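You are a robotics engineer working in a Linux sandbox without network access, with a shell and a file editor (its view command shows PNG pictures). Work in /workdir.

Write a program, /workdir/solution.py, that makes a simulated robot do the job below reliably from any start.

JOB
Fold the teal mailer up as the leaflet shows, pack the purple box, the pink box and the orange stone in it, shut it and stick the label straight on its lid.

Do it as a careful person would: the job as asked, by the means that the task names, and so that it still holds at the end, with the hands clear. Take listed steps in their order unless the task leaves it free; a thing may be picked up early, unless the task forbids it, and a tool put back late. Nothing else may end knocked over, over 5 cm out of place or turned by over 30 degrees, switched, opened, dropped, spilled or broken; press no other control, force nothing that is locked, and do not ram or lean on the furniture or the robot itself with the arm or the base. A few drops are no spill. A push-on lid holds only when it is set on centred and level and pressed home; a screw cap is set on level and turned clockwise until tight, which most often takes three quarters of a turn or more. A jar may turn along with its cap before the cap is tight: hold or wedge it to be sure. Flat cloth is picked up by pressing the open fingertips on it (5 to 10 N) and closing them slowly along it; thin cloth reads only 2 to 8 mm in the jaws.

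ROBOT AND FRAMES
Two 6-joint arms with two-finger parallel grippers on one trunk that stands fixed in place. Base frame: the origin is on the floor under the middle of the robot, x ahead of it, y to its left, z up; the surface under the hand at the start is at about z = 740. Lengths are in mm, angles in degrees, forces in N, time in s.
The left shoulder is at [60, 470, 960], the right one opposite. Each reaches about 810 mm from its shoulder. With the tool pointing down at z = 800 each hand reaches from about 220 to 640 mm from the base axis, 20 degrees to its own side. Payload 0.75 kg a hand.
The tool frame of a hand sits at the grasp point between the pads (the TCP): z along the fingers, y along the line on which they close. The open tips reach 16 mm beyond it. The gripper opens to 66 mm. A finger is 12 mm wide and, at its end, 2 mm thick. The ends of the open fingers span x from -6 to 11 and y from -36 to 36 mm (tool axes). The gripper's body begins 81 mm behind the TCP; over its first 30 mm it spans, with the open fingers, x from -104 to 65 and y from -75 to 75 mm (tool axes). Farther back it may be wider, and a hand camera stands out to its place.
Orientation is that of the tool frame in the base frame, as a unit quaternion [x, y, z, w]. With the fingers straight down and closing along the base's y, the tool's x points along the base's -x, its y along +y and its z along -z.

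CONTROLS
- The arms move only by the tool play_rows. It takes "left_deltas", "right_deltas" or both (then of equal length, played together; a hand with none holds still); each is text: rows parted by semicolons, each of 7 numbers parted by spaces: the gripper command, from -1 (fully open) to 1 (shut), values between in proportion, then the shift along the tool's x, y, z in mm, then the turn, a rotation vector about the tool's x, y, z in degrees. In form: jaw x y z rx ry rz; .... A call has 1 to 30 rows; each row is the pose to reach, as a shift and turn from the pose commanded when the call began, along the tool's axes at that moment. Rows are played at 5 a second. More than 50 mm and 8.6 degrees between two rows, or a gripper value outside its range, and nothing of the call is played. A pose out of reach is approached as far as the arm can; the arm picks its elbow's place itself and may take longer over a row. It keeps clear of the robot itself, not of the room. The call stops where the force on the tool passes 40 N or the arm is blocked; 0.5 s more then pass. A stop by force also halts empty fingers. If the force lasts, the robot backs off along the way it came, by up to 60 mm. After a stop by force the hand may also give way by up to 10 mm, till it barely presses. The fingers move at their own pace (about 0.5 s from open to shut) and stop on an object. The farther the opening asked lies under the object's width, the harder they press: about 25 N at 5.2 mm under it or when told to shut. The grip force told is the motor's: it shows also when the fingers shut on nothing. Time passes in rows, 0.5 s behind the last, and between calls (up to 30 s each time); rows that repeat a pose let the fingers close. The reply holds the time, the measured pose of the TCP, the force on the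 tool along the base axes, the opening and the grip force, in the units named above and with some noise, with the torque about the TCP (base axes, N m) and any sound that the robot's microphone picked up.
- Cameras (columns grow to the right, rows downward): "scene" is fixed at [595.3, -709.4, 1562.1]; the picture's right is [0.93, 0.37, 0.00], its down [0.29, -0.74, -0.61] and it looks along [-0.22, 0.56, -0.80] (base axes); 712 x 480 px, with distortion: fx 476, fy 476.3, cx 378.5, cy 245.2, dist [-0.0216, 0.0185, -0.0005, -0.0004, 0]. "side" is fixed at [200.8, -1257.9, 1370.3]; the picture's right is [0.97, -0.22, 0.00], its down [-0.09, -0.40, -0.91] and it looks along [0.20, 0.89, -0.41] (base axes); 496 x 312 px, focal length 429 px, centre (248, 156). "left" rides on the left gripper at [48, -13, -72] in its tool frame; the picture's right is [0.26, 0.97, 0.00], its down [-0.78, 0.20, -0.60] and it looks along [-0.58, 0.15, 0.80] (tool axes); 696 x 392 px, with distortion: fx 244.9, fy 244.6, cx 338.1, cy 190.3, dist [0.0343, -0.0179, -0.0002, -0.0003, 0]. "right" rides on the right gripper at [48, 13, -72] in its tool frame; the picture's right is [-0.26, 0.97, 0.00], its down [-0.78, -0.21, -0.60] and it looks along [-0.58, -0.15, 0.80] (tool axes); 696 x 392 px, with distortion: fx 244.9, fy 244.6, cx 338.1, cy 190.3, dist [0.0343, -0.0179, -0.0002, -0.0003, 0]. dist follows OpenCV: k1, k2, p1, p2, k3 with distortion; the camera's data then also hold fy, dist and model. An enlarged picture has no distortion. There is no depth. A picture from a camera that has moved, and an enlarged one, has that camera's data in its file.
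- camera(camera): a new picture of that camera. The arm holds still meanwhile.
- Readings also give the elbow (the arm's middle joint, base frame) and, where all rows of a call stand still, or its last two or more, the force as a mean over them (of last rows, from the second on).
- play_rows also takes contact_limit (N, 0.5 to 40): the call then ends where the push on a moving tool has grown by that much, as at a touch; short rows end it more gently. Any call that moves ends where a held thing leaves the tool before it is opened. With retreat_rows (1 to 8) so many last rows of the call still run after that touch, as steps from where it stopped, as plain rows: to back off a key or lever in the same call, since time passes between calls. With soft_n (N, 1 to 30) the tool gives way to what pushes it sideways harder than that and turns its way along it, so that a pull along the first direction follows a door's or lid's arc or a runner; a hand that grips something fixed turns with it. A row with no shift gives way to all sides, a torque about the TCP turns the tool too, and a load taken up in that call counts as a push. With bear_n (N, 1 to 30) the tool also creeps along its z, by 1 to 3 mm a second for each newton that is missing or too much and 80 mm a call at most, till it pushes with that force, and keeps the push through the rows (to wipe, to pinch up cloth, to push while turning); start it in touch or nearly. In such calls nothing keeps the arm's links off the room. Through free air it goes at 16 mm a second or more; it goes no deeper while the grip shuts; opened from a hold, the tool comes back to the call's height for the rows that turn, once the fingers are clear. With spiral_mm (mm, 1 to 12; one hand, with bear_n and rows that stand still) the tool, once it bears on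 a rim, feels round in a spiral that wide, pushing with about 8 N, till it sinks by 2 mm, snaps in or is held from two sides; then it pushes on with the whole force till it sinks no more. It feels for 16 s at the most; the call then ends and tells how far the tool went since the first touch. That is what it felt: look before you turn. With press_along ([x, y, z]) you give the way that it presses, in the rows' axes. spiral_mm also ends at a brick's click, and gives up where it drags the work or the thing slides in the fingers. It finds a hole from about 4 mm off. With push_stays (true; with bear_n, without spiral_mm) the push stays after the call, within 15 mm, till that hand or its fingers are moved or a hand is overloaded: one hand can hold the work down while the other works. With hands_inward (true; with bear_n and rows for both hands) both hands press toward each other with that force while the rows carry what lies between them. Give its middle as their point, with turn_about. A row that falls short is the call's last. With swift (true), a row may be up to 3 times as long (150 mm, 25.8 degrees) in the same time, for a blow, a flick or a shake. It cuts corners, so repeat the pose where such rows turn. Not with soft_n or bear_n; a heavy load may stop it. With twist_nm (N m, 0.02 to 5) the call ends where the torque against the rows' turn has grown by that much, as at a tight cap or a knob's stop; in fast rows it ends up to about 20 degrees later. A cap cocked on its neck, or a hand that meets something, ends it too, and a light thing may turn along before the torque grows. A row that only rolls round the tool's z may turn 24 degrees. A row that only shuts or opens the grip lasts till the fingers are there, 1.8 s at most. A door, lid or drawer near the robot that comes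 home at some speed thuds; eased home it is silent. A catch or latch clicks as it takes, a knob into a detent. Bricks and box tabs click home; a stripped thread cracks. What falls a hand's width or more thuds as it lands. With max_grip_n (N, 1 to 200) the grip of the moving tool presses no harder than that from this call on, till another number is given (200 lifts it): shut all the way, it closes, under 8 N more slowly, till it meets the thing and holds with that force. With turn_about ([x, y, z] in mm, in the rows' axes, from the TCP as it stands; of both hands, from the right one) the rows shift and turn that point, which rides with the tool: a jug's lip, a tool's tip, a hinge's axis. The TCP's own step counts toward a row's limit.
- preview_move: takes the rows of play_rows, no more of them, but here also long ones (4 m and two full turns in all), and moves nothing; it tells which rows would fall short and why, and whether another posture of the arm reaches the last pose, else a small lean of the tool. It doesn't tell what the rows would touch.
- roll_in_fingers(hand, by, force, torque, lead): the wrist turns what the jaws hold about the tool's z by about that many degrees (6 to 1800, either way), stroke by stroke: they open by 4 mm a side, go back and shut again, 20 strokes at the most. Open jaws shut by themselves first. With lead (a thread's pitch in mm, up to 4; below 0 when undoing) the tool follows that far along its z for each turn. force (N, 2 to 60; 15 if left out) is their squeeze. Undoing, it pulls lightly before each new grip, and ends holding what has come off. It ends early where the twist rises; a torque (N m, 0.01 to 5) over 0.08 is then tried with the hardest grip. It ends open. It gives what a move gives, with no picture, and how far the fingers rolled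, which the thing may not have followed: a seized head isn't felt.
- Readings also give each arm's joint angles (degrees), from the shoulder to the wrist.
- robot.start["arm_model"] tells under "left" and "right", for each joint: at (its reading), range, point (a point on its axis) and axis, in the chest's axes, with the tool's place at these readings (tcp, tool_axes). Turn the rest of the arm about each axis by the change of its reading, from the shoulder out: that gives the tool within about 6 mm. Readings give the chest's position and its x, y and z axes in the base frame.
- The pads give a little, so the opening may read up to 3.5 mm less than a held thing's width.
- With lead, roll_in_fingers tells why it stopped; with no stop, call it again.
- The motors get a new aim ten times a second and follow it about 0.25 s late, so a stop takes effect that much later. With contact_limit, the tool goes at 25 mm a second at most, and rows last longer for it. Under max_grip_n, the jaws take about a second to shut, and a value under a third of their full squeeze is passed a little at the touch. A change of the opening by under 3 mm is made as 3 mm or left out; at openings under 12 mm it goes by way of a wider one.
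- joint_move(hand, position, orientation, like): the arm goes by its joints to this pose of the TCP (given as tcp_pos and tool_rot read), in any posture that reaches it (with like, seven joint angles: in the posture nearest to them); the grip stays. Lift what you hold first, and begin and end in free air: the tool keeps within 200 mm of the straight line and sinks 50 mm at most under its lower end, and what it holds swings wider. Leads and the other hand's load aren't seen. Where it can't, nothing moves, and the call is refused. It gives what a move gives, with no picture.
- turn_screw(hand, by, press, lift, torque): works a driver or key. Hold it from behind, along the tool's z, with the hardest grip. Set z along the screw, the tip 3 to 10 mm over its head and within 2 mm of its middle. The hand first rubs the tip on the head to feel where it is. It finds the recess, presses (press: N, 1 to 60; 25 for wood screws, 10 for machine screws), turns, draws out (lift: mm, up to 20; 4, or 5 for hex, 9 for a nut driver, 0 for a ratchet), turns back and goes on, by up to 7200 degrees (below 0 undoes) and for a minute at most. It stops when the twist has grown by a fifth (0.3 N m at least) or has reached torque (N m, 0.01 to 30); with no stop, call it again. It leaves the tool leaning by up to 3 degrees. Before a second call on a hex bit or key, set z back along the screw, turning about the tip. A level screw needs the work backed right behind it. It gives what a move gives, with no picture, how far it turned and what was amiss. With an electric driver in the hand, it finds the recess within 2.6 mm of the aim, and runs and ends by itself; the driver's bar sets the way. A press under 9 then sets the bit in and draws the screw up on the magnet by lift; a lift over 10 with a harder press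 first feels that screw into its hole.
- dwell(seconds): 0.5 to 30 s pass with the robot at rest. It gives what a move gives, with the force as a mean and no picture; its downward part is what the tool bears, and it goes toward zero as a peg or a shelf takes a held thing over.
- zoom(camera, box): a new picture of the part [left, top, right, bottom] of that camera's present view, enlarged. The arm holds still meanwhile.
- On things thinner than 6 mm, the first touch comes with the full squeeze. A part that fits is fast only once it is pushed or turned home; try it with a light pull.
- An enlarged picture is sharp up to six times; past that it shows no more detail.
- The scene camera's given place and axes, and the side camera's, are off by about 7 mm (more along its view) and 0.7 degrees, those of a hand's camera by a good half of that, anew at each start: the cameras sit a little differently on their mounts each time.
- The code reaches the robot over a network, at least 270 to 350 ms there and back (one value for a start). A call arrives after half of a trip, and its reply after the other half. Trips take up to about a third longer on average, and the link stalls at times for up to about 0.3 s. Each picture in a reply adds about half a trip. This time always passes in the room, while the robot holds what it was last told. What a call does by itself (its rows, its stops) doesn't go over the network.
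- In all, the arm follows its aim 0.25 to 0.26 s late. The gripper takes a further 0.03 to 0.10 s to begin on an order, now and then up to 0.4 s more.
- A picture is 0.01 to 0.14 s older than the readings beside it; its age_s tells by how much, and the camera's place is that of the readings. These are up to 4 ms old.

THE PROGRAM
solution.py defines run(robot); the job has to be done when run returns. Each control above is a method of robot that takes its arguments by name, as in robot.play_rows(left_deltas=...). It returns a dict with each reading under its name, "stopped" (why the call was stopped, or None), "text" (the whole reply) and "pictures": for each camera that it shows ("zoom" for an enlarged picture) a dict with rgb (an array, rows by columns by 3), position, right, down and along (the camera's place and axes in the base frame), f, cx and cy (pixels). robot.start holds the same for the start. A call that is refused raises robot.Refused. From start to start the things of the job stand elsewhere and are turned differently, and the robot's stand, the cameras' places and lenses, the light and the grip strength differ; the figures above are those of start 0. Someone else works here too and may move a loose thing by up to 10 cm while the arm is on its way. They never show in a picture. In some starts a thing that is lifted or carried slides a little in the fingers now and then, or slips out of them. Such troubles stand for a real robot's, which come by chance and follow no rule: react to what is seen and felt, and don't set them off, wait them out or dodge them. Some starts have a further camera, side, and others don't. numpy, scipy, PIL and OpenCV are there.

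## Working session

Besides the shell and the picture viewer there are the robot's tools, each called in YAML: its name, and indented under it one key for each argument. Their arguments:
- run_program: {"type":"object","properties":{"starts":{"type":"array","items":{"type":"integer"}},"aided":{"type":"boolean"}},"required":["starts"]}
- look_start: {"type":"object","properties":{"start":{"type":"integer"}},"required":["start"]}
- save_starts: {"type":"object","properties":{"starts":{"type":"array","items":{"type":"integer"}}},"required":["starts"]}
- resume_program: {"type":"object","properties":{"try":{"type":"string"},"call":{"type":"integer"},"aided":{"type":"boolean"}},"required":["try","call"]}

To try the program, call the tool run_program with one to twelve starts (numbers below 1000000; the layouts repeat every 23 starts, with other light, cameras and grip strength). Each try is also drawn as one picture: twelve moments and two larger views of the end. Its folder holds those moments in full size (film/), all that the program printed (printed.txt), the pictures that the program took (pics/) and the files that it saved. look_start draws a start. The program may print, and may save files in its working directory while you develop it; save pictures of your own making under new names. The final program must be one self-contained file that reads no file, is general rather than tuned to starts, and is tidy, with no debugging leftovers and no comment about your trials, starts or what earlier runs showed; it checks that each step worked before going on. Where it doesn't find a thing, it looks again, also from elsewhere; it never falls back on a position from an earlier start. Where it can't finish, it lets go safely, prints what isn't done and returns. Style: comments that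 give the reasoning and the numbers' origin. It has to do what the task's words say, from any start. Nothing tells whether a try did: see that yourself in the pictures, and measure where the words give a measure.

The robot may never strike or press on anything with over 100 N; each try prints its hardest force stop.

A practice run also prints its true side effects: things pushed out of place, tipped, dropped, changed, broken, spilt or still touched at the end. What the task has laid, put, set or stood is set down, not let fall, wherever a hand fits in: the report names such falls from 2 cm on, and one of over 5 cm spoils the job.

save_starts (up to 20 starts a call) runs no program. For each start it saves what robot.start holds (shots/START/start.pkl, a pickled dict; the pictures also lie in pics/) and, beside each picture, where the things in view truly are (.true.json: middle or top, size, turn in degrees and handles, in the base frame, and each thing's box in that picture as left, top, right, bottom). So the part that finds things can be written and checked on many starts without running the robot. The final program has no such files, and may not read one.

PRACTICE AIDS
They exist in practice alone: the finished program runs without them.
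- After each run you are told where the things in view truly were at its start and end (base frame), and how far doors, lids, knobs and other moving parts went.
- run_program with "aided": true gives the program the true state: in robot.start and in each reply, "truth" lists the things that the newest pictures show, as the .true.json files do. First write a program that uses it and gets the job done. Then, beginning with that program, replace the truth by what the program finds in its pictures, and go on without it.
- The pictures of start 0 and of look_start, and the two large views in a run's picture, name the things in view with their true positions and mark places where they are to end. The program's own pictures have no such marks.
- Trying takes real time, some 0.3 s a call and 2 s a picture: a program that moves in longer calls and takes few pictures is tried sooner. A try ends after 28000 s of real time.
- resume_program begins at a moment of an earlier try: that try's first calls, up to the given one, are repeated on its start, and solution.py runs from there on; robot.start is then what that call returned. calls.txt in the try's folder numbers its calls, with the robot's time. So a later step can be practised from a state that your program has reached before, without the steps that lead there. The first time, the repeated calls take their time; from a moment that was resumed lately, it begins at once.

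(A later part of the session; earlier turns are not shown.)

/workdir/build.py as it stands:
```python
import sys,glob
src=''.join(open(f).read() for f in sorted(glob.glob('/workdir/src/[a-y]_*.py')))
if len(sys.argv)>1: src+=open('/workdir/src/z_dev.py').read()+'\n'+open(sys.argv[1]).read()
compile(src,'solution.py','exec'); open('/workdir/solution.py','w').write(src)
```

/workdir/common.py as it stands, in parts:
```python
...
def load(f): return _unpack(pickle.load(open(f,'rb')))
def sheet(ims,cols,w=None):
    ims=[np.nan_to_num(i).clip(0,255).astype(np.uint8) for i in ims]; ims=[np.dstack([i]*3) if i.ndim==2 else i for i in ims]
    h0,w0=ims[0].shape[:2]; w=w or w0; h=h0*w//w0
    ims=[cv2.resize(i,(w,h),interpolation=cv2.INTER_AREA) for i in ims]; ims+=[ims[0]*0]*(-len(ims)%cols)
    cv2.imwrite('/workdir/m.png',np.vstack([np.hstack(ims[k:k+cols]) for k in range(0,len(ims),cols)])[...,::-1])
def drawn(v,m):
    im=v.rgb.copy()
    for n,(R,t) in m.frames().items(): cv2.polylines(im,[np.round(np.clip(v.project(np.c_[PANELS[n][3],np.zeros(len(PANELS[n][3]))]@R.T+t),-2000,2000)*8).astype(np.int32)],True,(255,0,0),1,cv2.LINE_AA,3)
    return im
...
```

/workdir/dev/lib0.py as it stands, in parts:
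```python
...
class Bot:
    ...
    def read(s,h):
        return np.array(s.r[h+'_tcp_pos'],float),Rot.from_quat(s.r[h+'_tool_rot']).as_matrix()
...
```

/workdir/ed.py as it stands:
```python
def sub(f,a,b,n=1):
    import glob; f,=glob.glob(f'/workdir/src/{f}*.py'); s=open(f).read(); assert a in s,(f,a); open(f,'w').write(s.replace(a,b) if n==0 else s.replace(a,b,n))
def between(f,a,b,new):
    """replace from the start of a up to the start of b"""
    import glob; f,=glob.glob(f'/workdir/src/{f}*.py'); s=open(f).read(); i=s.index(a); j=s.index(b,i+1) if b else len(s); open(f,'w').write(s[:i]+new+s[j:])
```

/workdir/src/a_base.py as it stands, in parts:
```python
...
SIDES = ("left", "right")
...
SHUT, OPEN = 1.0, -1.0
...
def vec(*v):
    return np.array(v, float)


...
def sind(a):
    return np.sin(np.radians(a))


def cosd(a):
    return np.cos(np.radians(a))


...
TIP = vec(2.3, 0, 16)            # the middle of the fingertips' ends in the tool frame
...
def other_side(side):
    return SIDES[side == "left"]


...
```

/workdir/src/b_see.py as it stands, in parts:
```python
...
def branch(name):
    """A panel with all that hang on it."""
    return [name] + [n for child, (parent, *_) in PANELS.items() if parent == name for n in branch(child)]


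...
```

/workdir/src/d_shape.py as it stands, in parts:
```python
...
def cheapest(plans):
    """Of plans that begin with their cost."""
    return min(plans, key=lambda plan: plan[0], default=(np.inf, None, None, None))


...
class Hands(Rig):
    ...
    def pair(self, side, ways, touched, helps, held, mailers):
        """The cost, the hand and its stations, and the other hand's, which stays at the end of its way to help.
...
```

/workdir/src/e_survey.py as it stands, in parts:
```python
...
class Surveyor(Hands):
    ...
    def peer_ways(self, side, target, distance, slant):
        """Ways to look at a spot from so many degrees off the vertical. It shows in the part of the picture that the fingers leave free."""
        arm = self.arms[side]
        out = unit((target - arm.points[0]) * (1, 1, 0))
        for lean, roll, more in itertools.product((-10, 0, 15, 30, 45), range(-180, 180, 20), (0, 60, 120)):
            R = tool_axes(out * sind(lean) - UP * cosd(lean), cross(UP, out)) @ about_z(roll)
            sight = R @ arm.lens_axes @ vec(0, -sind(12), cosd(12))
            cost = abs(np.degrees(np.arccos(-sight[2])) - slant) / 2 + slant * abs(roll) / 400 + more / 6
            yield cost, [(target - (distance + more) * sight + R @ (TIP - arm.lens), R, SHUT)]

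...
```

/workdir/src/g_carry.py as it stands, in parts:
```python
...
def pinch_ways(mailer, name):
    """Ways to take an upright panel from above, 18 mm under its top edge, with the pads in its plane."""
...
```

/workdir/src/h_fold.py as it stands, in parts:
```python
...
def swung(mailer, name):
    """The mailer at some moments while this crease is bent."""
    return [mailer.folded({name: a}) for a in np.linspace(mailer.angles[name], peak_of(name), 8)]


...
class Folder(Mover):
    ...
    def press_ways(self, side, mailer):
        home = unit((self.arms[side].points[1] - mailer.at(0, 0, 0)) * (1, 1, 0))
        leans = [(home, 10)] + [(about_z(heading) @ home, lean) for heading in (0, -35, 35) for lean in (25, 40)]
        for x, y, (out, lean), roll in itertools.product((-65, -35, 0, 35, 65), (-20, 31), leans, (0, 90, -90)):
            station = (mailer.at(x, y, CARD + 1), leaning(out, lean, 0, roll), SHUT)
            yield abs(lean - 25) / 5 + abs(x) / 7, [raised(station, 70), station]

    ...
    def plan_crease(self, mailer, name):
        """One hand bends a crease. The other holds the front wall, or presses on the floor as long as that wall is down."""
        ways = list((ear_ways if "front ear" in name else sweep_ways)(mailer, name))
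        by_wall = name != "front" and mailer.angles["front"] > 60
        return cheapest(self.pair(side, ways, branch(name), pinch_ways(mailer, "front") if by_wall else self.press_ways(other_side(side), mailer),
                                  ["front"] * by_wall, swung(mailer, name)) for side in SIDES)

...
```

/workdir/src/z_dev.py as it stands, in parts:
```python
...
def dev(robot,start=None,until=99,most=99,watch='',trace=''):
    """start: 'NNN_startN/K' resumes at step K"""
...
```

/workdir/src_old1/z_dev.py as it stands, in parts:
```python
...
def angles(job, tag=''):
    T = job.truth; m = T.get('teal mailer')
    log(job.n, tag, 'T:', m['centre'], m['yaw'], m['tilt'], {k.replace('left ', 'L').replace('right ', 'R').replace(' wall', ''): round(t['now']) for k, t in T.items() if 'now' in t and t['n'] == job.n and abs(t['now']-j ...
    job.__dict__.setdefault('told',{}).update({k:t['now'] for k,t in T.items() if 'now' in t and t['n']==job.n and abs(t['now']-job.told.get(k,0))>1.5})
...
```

View /workdir/m.png

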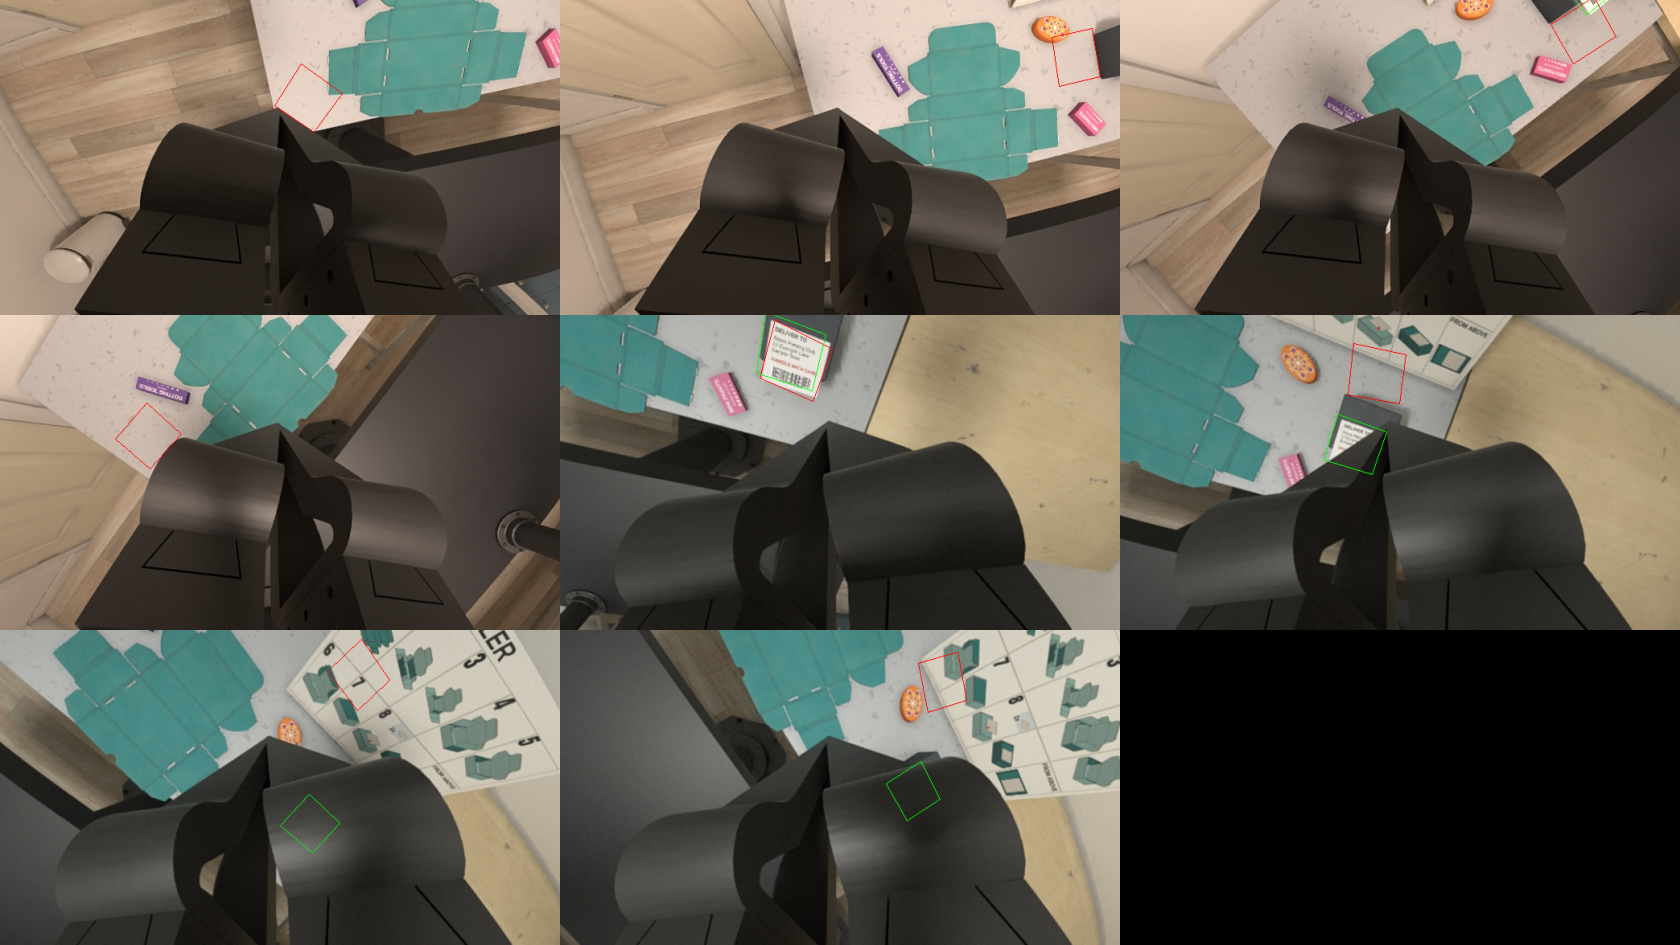

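```bash
cd /workdir && cat > t2.py <<'EOF'
exec(open('common.py').read())
ims=[]
for f in sys.argv[1:]:
    if f.endswith('png'): ims.append(cv2.resize(cv2.imread(f)[...,::-1],(696,392))); continue
    D=load(f); ims+=[drawn(v,D['after']) for v in D['views']]
sheet(ims,3,600)
EOF
python3 t2.py runs/082_start22/v/0066_loc.pkl runs/082_start22/s/0083_trouble.png runs/082_start0/v/0132_loc.pkl runs/082_start0/s/0134_trouble.png; grep -n "" runs/082_start0/calls.txt | sed -n '116,134p' | cut -c1-260
```

```text
116:116 290.9 s play_rows
117:117 291.2 s camera
118:118 296.7 s play_rows
119:119 300.0 s play_rows
120:120 303.1 s play_rows
121:121 304.3 s play_rows
122:122 305.5 s play_rows
123:123 306.8 s play_rows
124:124 308.0 s play_rows
125:125 309.3 s play_rows
126:126 310.5 s play_rows
127:127 312.8 s play_rows
128:128 315.0 s play_rows
129:129 319.0 s play_rows
130:130 319.3 s camera
131:131 324.0 s play_rows
132:132 324.3 s camera
133:133 325.1 s camera
134:134 325.6 s zoom
```

View /workdir/m.png

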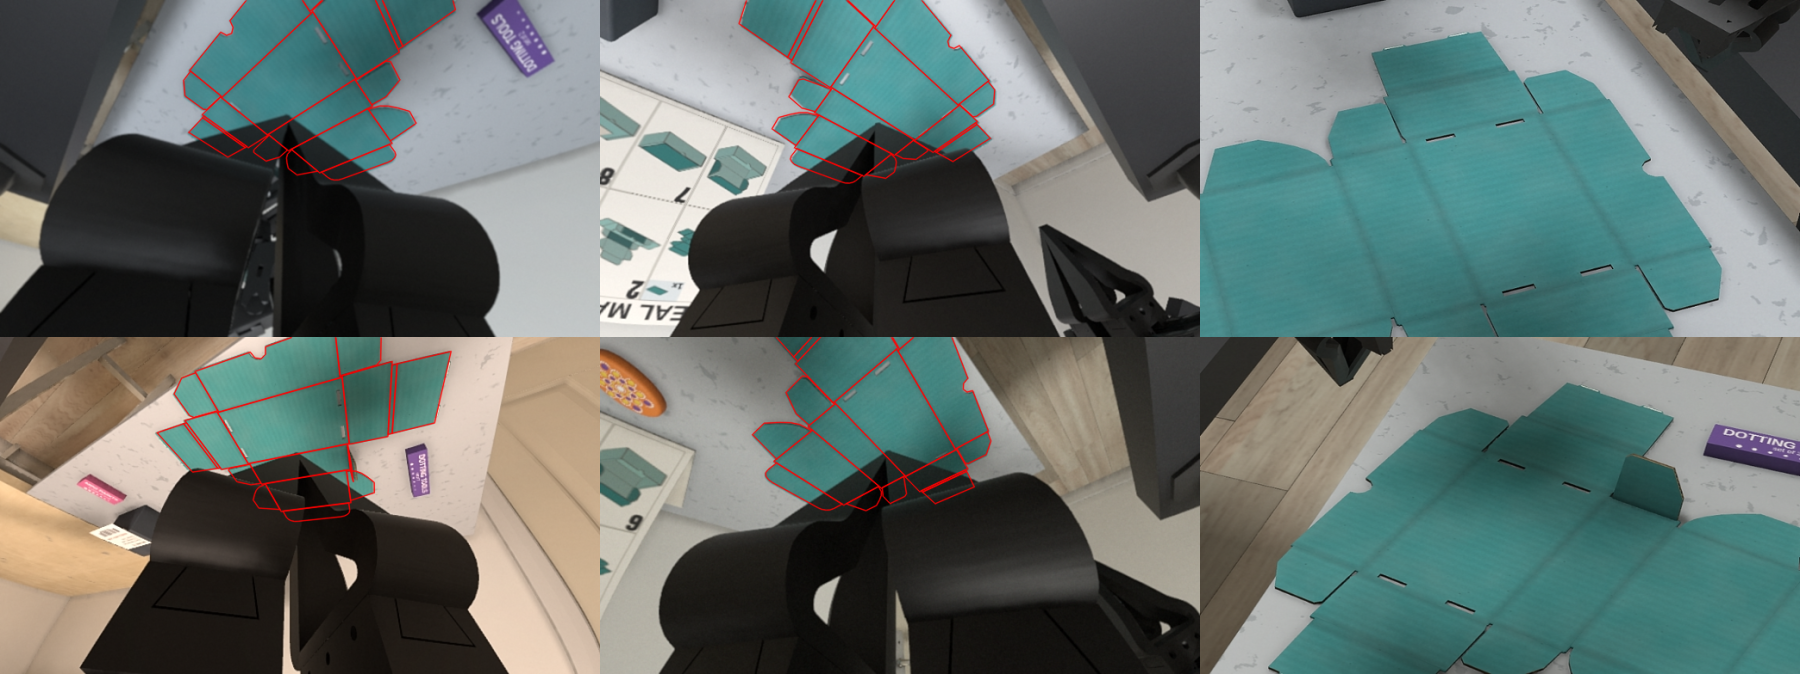

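```bash
cd /workdir && ls runs/082_start0/pics | head -30 | tr '\n' ' '; python3 - <<'EOF'
import cv2,glob,numpy as np
fs=sorted(glob.glob('/workdir/runs/082_start22/pics/*left*.png'))
ims=[cv2.imread(f) for f in fs[:9]]
for im in ims:
    for a in (0,12,22): cv2.circle(im,(338,int(190-245*np.tan(np.radians(a)))),4,(0,0,255),-1)
ims=[cv2.resize(i,(522,294)) for i in ims[3:9]]
cv2.imwrite('/workdir/m.png',np.vstack([np.hstack(ims[:3]),np.hstack(ims[3:6])]))
EOF
```

```text
000_left.json 000_left.png 000_right.json 000_right.png 000_scene.json 000_scene.png 000_side.json 000_side.png 005_left.json 005_left.png 007_left.json 007_left.png 010_left.json 010_left.png 012_left.json 012_left.png 017_right.json 017_right.png 019_right.json 019_right.png 022_right.json 022_right.png 024_right.json 024_right.png 029_left.json 029_left.png 031_left.json 031_left.png 034_left.json 034_left.png 
```

View /workdir/m.png

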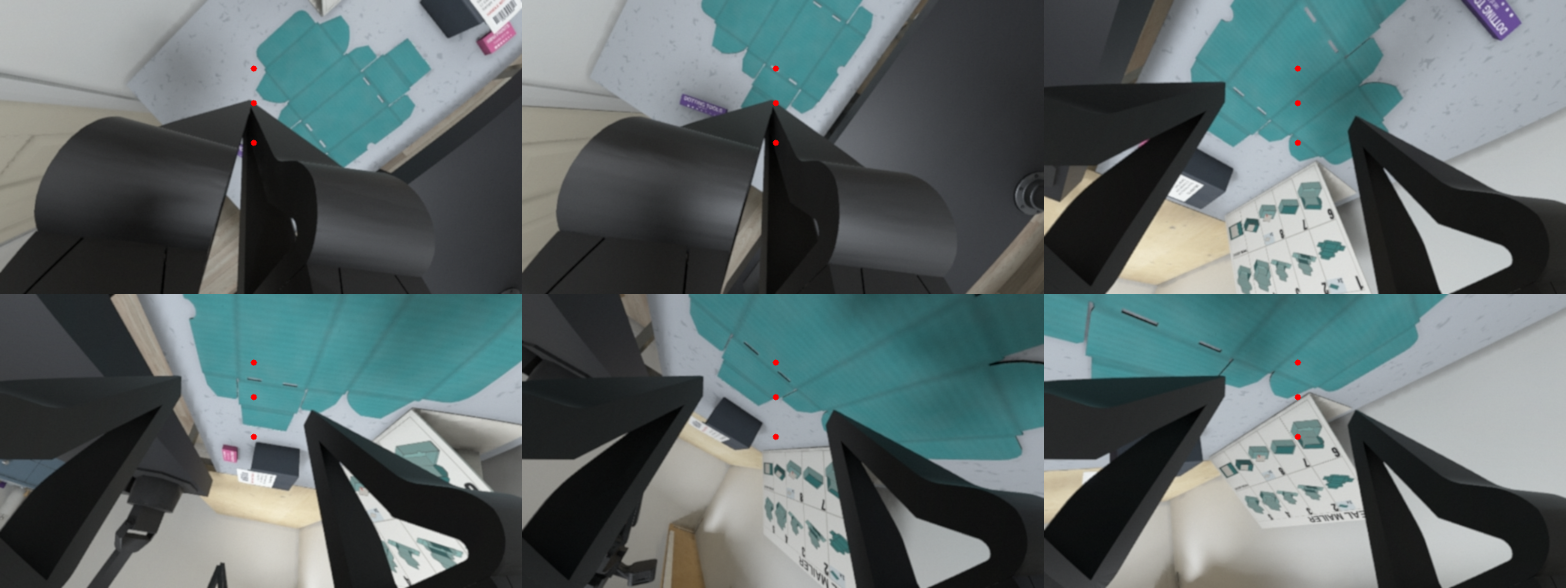

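```bash
cd /workdir && cat > /tmp/e.py <<'EOF'
from ed import *
sub('e_','vec(0, -sind(12), cosd(12))','vec(0, -sind(15), cosd(15))')
sub('e_','R @ (TIP - arm.lens), R, SHUT)]','R @ (TIP - arm.lens), R, OPEN)]')
sub('e_','It shows in the part of the picture that the fingers leave free.','It shows in the part of the picture that the open fingers leave free.')
sub('h_','''        by_wall = name != "front" and mailer.angles["front"] > 60
        return cheapest(self.pair(side, ways, branch(name), pinch_ways(mailer, "front") if by_wall else self.press_ways(other_side(side), mailer),
                                  ["front"] * by_wall, swung(mailer, name)) for side in SIDES)''','''        held = ["front"] if name != "front" and mailer.angles["front"] > 60 else []
        return cheapest(self.pair(side, ways, branch(name), pinch_ways(mailer, "front") if held else self.press_ways(other_side(side), mailer),
                                  held, swung(mailer, name)) for side in SIDES)''')
EOF
PYTHONPATH=. python3 /tmp/e.py
cat > x.py <<'EOF'
def run(robot): dev(robot, start='082_start0/2', until=3, most=1, watch='rake')
EOF
python3 build.py x.py; diff <(sed -n '/def rake(/,/def press_ways/p' src/h_fold.py) /dev/null | head -0; grep -n "def rake" -A48 src_old1/*.py | cut -d- -f3- | cut -c1-200 | head -130
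```

```text
src_old1/f_fold.py:77:    def rake_ways(self, mailer, name):
        for edge in edges(mailer, name):
            for slant in (0, -10, 10, -20, 20, -30, 30):
                for roll in (0, 180):
                    for tilt in (38, 31):
                        yield edge.aside / 30 + abs(slant) * 0.8 + (38 - tilt), self.rake_stations(edge, slant, roll, tilt)

    @staticmethod
src_old1/f_fold.py:85:    def rake_stations(edge, slant, roll, tilt):
        def grip(opening, rise):
            """The outer tip on the table just beyond the edge, and the inner one this far above the card."""
            R = leaning(edge.out, np.degrees(np.arcsin((CARD + rise) / opening)), slant, roll)
            outer = edge.at(edge.length + 4.5, 0) + UP * low_corner(R)
            return outer - R[:, 1] * np.sign(R[:, 1] @ edge.out) * opening / 2, R, jaw_for(opening)

        start, axis = grip(66, 0.3), cross(edge.out, UP)
        closing = [grip(66 - 3.2 * k, rise) for k, rise in enumerate((-0.5, -0.9, -1.2, -1.5, -1.7, -1.9), 1)]
        tip, R, jaw = closing[3]
        return [raised(start, 45), start] + closing + [(edge.crease + turned(axis * tilt) @ (tip - edge.crease), turned(axis * tilt) @ R, jaw)]

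src_old1/f_fold.py:97:    def rake(self, side, name):
        """Pinch a flat panel between a fingertip at its edge and one pressing near its crease, and tip it up."""
        arm = self.arms[side]
        above, start, *closing, end = self.choose(side, self.rake_ways(self.mailer, name), self.around(side), "lift an edge")
        edge, swing = edges(self.mailer, name)[0], turn_of(end[1] @ closing[3][1].T)
        push = -12 * UP - 2.5 * edge.out
        self.travel(side, above)
        self.go(side, [raised(start, 7), start, arm.pushing(start, -3 * UP)], step=5, free=False)
        self.note(side, "down")
        # The hand levels out as the jaws close, until the inner tip drags the edge against the outer one.
        for station in closing:
            self.go(side, [arm.pushing(station, push)] * 2, free=False, max_grip_n=10)
            if arm.opening > 33 * (1 - station[2]) + 0.8 and self.reply[side + "_gripper_force"] > 7:
                break
        self.note(side, "in")
        hinge = edge.crease + edge.out * (4.5 + min(edge.length - arm.opening, 0)) + UP * CARD
        turns = [turned(unit(swing) * a) for a in np.r_[2, np.linspace(7, np.linalg.norm(swing), 6)]]
        path = [(hinge + Q @ (station[0] - hinge), Q @ station[1], jaw_for(arm.opening - 9)) for Q in turns]
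        self.go(side, [arm.pushing(s, -11 * UP) for s in path], turn=8, free=False, max_grip_n=6)
        self.note(side, "up", True)
        # The inner tip comes out of the crease upright, while the outer one swings clear of the edge.
        leave = [arm.pushing(s[:2] + (OPEN,), -2 * UP) for s in path[:2:-1]]
        self.go(side, leave + [raised(backed(path[3], 0, OPEN), h) for h in (6, 50)], turn=8, free=False, max_grip_n=200)
        self.mailer = self.mailer.folded({name: 0.56 * (np.linalg.norm(swing) - 11)})

    # ------------------------------------------------------------ holding the blank

    def press_ways(self, side, mailer):
        home = unit((self.arms[side].points[1] - mailer.at(0, 0, 0)) * (1, 1, 0))
        leans = [(home, 10)] + [(about_z(heading) @ home, lean) for heading in (0, -35, 35) for lean in (25, 40)]
        for x in (-65, -35, 0, 35, 65):
            for y in (-20, 31):
                for out, lean in leans:
                    for roll in (0, 90, -90):
                        station = (mailer.at(x, y, CARD + 1), leaning(out, lean, 0, roll), SHUT)
                        yield abs(lean - 25) / 5 + abs(x) / 7, [raised(station, 70), station]

    def press(self, side, stations):
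        above, station = stations
        self.travel(side, above)
        self.go(side, [raised(station, 8)])
        self.go(side, [station, self.arms[side].pushing(station, -15 * UP)], step=4, free=False)
        self.note(side, "press")

    def lift_off(self, side):
        tip, R = self.arms[side].tip()
        self.go(side, [(tip, R), (tip + UP * 80, R)], free=False)

    def pinch_ways(self, side, mailer, name):
```

resume_program:
  try: "082_start0"
  call: 90
  aided: true

```text
start 0: the program ran to its end; ended at 333 s after 53 calls; force stops 0; side effects: none; picture: runs/083_start0/film.png
truly, at the start (base frame, mm): teal mailer middle [381.0, 49.0, 741.0], turned -98.0 degrees; purple box middle [580.0, 199.0, 748.0], turned 20.0 degrees; teal mailer inside top [385.0, 48.0, 743.0], turned -98.0 degrees; pink box middle [355.0, -234.0, 748.0], turned 34.0 degrees; orange stone middle [581.0, -182.0, 749.0], turned 150.0 degrees; label middle [453.0, -355.0, 815.0], turned -90.0 degrees; teal mailer front wall middle [301.0, 59.0, 741.0], turned to -0.0 degrees (shut 90.0, open 0.0); teal mailer left front ear middle [316.0, 171.0, 741.0], turned to -0.0 degrees (shut 90.0, open 0.0); teal mailer left outer wall middle [397.0, 170.0, 741.0], turned to -0.0 degrees (shut 90.0, open 0.0); teal mailer back wall middle [462.0, 38.0, 741.0], turned to -0.0 degrees (shut 90.0, open 0.0); teal mailer right front ear middle [287.0, -53.0, 741.0], turned to -0.0 degrees (shut 90.0, open 0.0); teal mailer right outer wall middle [365.0, -73.0, 741.0], turned to -0.0 degrees (shut 90.0, open 0.0); teal mailer left wall top middle [401.0, 202.0, 741.0], turned to 0.0 degrees (shut 90.0, open 0.0); teal mailer left back ear middle [475.0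, 150.0, 741.0], turned to 0.0 degrees (shut 90.0, open 0.0); teal mailer right inner wall middle [357.0, -136.0, 741.0], turned to 0.0 degrees (shut 90.0, open 0.0); teal mailer right wall top middle [361.0, -105.0, 741.0], turned to 0.0 degrees (shut 90.0, open 0.0)
truly, at the end (base frame, mm): teal mailer middle [398.0, 129.0, 742.0], turned -102.0 degrees; purple box middle [587.0, 293.0, 748.0], turned 0.0 degrees; teal mailer inside top [401.0, 128.0, 743.0], turned -102.0 degrees; pink box middle [361.0, -330.0, 748.0], turned 1.0 degrees; orange stone middle [581.0, -182.0, 749.0], turned 150.0 degrees; label middle [453.0, -355.0, 815.0], turned -90.0 degrees; teal mailer right wall top middle [366.0, -23.0, 742.0], turned to 0.1 degrees (shut 90.0, open 0.0); teal mailer right inner wall middle [359.0, -54.0, 742.0], turned to 0.0 degrees (shut 90.0, open 0.0); teal mailer left front ear middle [342.0, 255.0, 742.0], turned to 0.0 degrees (shut 90.0, open 0.0); teal mailer right front ear middle [296.0, 34.0, 742.0], turned to 0.0 degrees (shut 90.0, open 0.0); teal mailer right outer wall middle [373.0, 9.0, 742.0], turned to 0.3 degrees (shut 90.0, open 0.0); teal mailer front wall middle [318.0, 145.0, 742.0], turned to 0.1 degrees (shut 90.0, open 0.0); teal mailer right back ear middle [453.0, 2.0, 742.0], turned to 0.5 degrees (shut 90.0, open 0.0); teal mailer left outer wall middle [423.0, 248.0, 742.0], turned to 0.0 degrees (shut 90.0, open 0.0); teal mailer left wall top middle [429.0, 280.0, 742.0], turned to 0.0 degrees (shut 90.0, open 0.0); teal mailer left inner wall middle [436.0, 311.0, 742.0], turned to -0.0 degrees (shut 90.0, open 0.0)
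truly, parts that move: teal mailer front wall turns from 90 (shut) to 0 (open) degrees: -0 at the start, -0 to 0.6 on the way, 0.1 at the end; teal mailer left front ear turns from 90 (shut) to 0 (open) degrees: -0 at the start, -0 to -0 on the way, 0 at the end; teal mailer left outer wall turns from 90 (shut) to 0 (open) degrees: -0 at the start, -0 to -0 on the way, 0 at the end; teal mailer back wall turns from 90 (shut) to 0 (open) degrees: -0 at the start, -0 to 0.1 on the way, -0 at the end; teal mailer right front ear turns from 90 (shut) to 0 (open) degrees: -0 at the start, -0 to -0 on the way, 0 at the end; teal mailer right outer wall turns from 90 (shut) to 0 (open) degrees: -0 at the start, -0 to 0.7 on the way, 0.3 at the end; teal mailer left wall top turns from 90 (shut) to 0 (open) degrees: 0 at the start, 0 to 0 on the way, 0 at the end; teal mailer left back ear turns from 90 (shut) to 0 (open) degrees: 0 at the start, 0 to 156.9 on the way, 80.7 at the end
While folding the front: the edge of the front has not come up.
```

```bash
cd /workdir && ./L 4 450
```

```text
/workdir/runs/083_start0
STEP 2 @92 folding the front t=232 cpu=0
    92 carry (381,39,-98) -> (405,120,-102)
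    95 rec pink box 5 (array([-1.8, -9. ,  0. ]), np.float64(0.5))
    95 shift pink box [ 353. -243.] -> [ 358. -335.]
    97 rec pink box 2 (array([-1.9, -7.7,  0. ]), np.float64(0.0))
    113 hold left [-91.  80.  30.] 1.8
    119 loc (402,122,-102) d4 e(0.8,-6.4,0.0) 528:0.97 beL88/81
    119 plan lift the front infl 21l
    122 rake6 l A [ -39.5 -116.    -0.8] B [-39.5 -50.1   2.1] lag [-0.4  0.2  1.1] F [-1.  0. 17.] o 66.0
         {'beL': 81}
    125 rake9 l A [ -39.8 -116.4   -1.2] B [-39.8 -52.    1.5] lag [ 4.7 -0.   6. ] F [-1. -5. 23.] o 64.5
         {'beL': 81}
    127 rake9 l A [ -39.8 -113.    -0.8] B [-39.6 -52.2   1.9] lag [4.8 3.1 6.7] F [-0. -1. 23.] o 60.9
         {'beL': 81}
    129 rake9 l A [ -39.9 -112.4   -0.3] B [-39.7 -53.1   2.1] lag [4.7 4.5 7.1] F [4. 4. 5.] o 59.4
         {'beL': 81}
    131 rake9 l A [ -40.3 -112.4   -0.5] B [-40.1 -56.7   1.8] lag [4.3 4.2 7. ] F [2. 2. 5.] o 55.8
         {'beL': 81}
    133 rake9 l A [ -40.4 -112.3   -0.1] B [-40.4 -56.9   1.9] lag [4.  5.7 7.3] F [2. 4. 6.] o 55.5
         {'beL': 81}
    135 rake15 l A [-42.  -98.5  29.4] B [-41.9 -60.3   2.4] lag [1.7 4.5 5. ] F [ 1.  1. 12.] o 46.8
         {'beL': 81}
    137 rake18 l A [ -39.9 -121.2   68.1] B [-40.2 -58.8  47.4] lag [-2.  -1.6 -3.8] F [ 1.  0. -3.] o 65.7
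         {'beL': 81}
    142 loc (399,122,-102) d3 e(0.6,-6.8,-0.4) 523:0.96 beL88/81
  TROUBLE 142 the edge of the front has not come up ['crease', 'rake']
While folding the front: the edge of the front has not come up.
```

View /workdir/m.png

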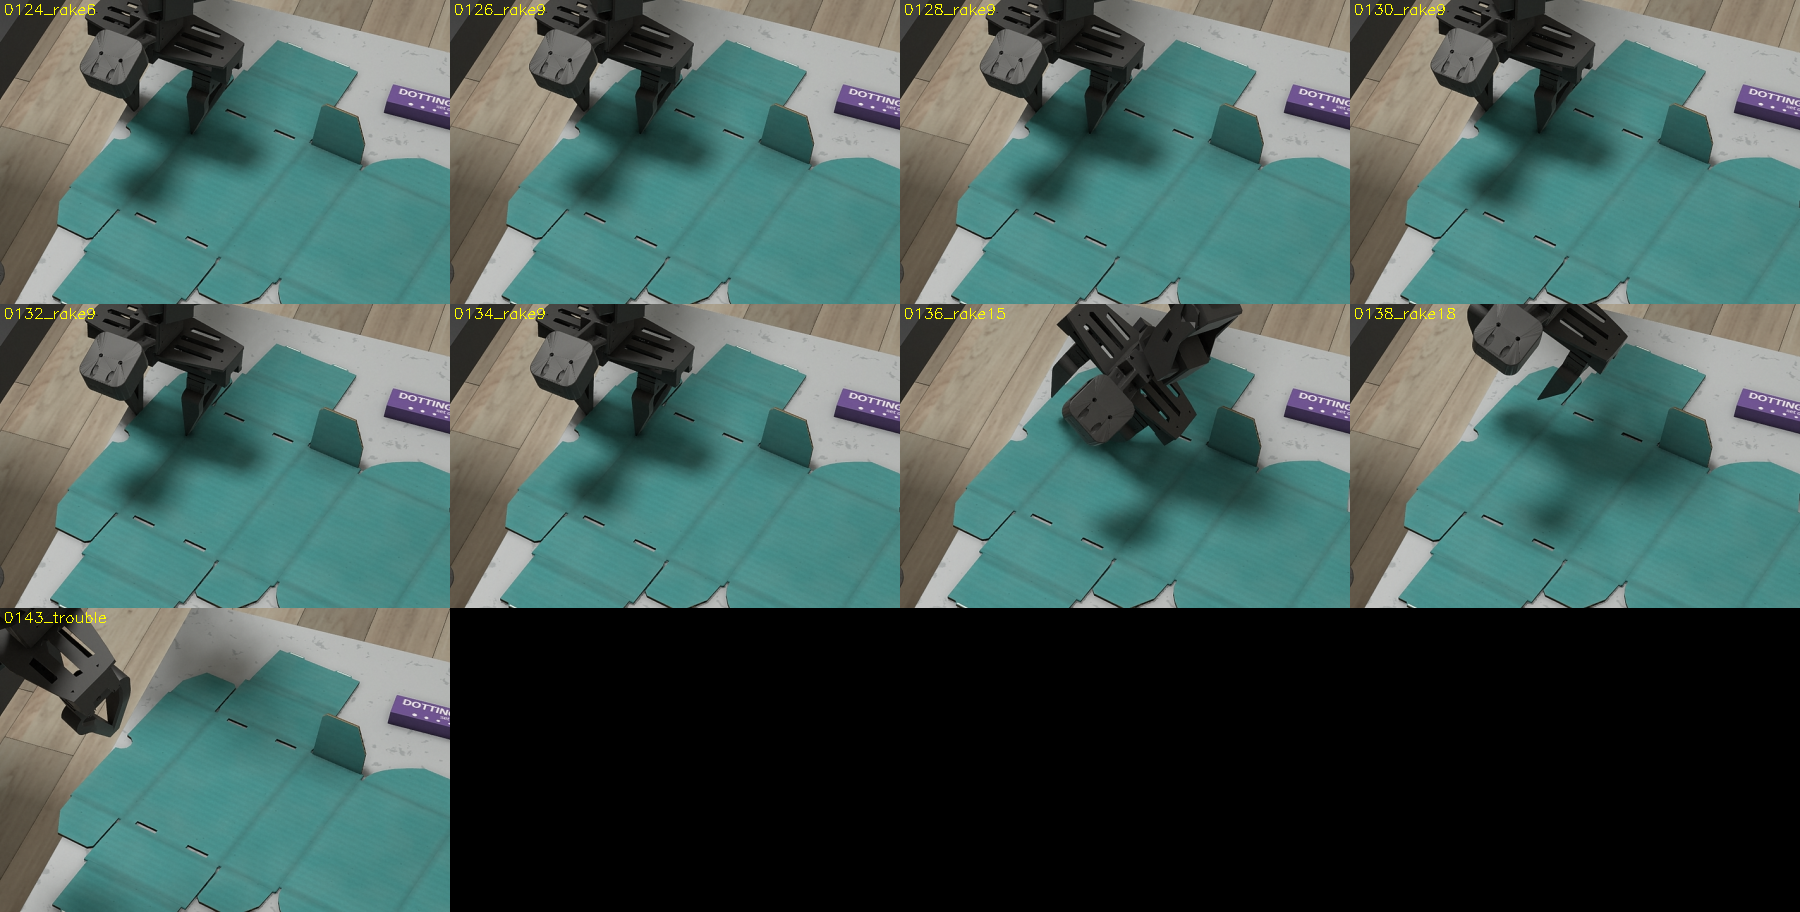

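```bash
cd /workdir && grep -l " in " runs/*/log.txt | tr '\n' ' '; echo; for f in $(grep -l " in " runs/*/log.txt | tail -12); do echo $f; grep -E "^ *[0-9]* *(down|in|up) " -A1 $f | cut -c1-230 | head -12; done; grep -n "def pushing" -B14 -A8 src_old1/a_base.py
```

```text
runs/020_start22/log.txt runs/023_start22/log.txt runs/024_start22/log.txt runs/025_start22/log.txt runs/027_start22/log.txt runs/028_start22/log.txt runs/029_start22/log.txt runs/030_start22/log.txt runs/034_start22/log.txt runs/036_start22/log.txt runs/037_start22/log.txt runs/038_start22/log.txt runs/040_start22/log.txt runs/043_start22/log.txt runs/044_start22/log.txt runs/045_start22/log.txt runs/046_start22/log.txt runs/047_start22/log.txt runs/055_start22/log.txt runs/058_start22/log.txt runs/067_start22/log.txt runs/068_start22/log.txt runs/069_start22/log.txt runs/070_start22/log.txt runs/072_start22/log.txt runs/082_start22/log.txt 
runs/044_start22/log.txt
58 down A [  65.5 -115.9    0.2] B [ 65.3 -50.    3.5] aimz -1.4 F [ 4.  -2.1  8.4] o 66.0 0.0 other 3
61 in A [  65.6 -113.4    0.3] B [ 64.6 -54.7   3. ] aimz -10.3 F [ 1.5 -2.7 18.5] o 58.8 7.1 other 3
62 up A [  66.3 -102.4   36.1] B [ 65.  -54.9   4.3] aimz 3.0 F [ 1.9 -8.5 19.4] o 57.2 8.2 other 2
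63 up T: [389.0, -5.0, 741.0] -88.0 0 {'front': 37}
65 raked T: [392.0, -4.0, 742.0] -88.0 0 {'front': 14}
runs/045_start22/log.txt
58 down A [  64.2 -115.8    1.6] B [ 64.5 -49.9   4.8] aimz -0.6 F [ 1.5 -1.8  8.2] o 66.0 0.0 other 4
61 in A [  65.4 -114.3    1.6] B [ 65.4 -55.6   4. ] aimz -9.9 F [-0.6 -3.6 19.6] o 58.8 7.5 other 3
62 up A [ 65.7 -98.1  41.4] B [ 65.1 -54.7   5.4] aimz 3.8 F [ 1.7 -6.7 19.3] o 56.4 6.9 other 2
63 up T: [389.0, -5.0, 741.0] -88.0 0 {'front': 43}
65 raked T: [417.0, -7.0, 773.0] -88.0 7 {'front': 17, 'back': -1}
runs/046_start22/log.txt
58 down A [  64.2 -115.3    0.5] B [ 64.1 -49.4   3.8] aimz -1.4 F [ 2.5 -1.3  8.7] o 66.0 0.0 other 4
61 in A [  64.6 -113.3    0.5] B [ 64.1 -54.1   3.2] aimz -10.3 F [-2.1 -2.2 21. ] o 59.2 8.2 other 3
62 up A [  65.5 -101.9   36.5] B [ 64.8 -54.2   4.2] aimz 5.2 F [ 2.9 -3.9 16.5] o 57.6 4.2 other 2
63 up T: [389.0, -5.0, 741.0] -88.0 0 {'front': 38}
65 raked T: [390.0, -5.0, 742.0] -88.0 0 {'front': 14}
runs/047_start22/log.txt
58 down A [  65.9 -115.     0.3] B [ 65.4 -49.1   3.7] aimz -1.4 F [ 2.1 -0.7 10. ] o 66.0 0.0 other 4
61 in A [  66.1 -113.9    0.2] B [ 65.1 -55.1   2.7] aimz -10.3 F [ 0.4 -3.5 21.6] o 58.8 8.0 other 2
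62 up A [  66.5 -101.9   36.5] B [ 65.3 -54.5   4.1] aimz 5.0 F [ 3.8 -4.8 16.9] o 57.4 3.7 other 3
63 up T: [389.0, -5.0, 741.0] -88.0 0 {'front': 38}
65 raked T: [391.0, -4.0, 742.0] -88.0 0 {'front': 14}
runs/055_start22/log.txt
runs/058_start22/log.txt
runs/067_start22/log.txt
runs/068_start22/log.txt
runs/069_start22/log.txt
runs/070_start22/log.txt
runs/072_start22/log.txt
runs/082_start22/log.txt
222-        hand = (forearm.inv() * Rotation.from_matrix(R @ R0.T)).as_euler("XYX")
223-        mirror = vec(-self.sign, 1, 1, -self.sign, 1, -self.sign)
224-        q = np.degrees(np.c_[heading, upper - crook, bend + crook, hand]) * mirror - self.error[ZERO]
225-        # A degree at a joint counts as 3 mm. The wrist must stay bent, or its two rolling joints would spin.
226-        room = 3 * np.minimum(np.minimum(q - self.limits[:, 0], self.limits[:, 1] - q)[:, [0, 1, 3, 4, 5]].min(1), q[:, 4] - 10)
227-        return q, np.minimum(room, np.minimum(a + b - 4 - span, span - 170))
228-
229-    def compliance(self, q):
230-        """How far the tip moves (mm) and the tool turns (degrees) for each newton on the tip."""
231-        tcp, R, points, axes = self.chain(q)
232-        lever = np.cross(axes, tcp + R @ TIP - points)
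233-        bend = lever / 1000 / STIFFNESS[:, None]
234-        return lever.T @ bend, np.degrees(axes.T @ bend)
235-
236:    def pushing(self, station, force):
237-        """The station to aim at so that the tips, held back at this one, push with the force."""
238-        shift, turn = self.compliance(self.posture(*station[:2], self.q_aim)[0])
239-        return (station[0] + shift @ force, turned(turn @ force) @ station[1]) + tuple(station[2:])
240-
241-
242-class Rig:
243-    """The robot, moved in true fingertip poses."""
244-
```

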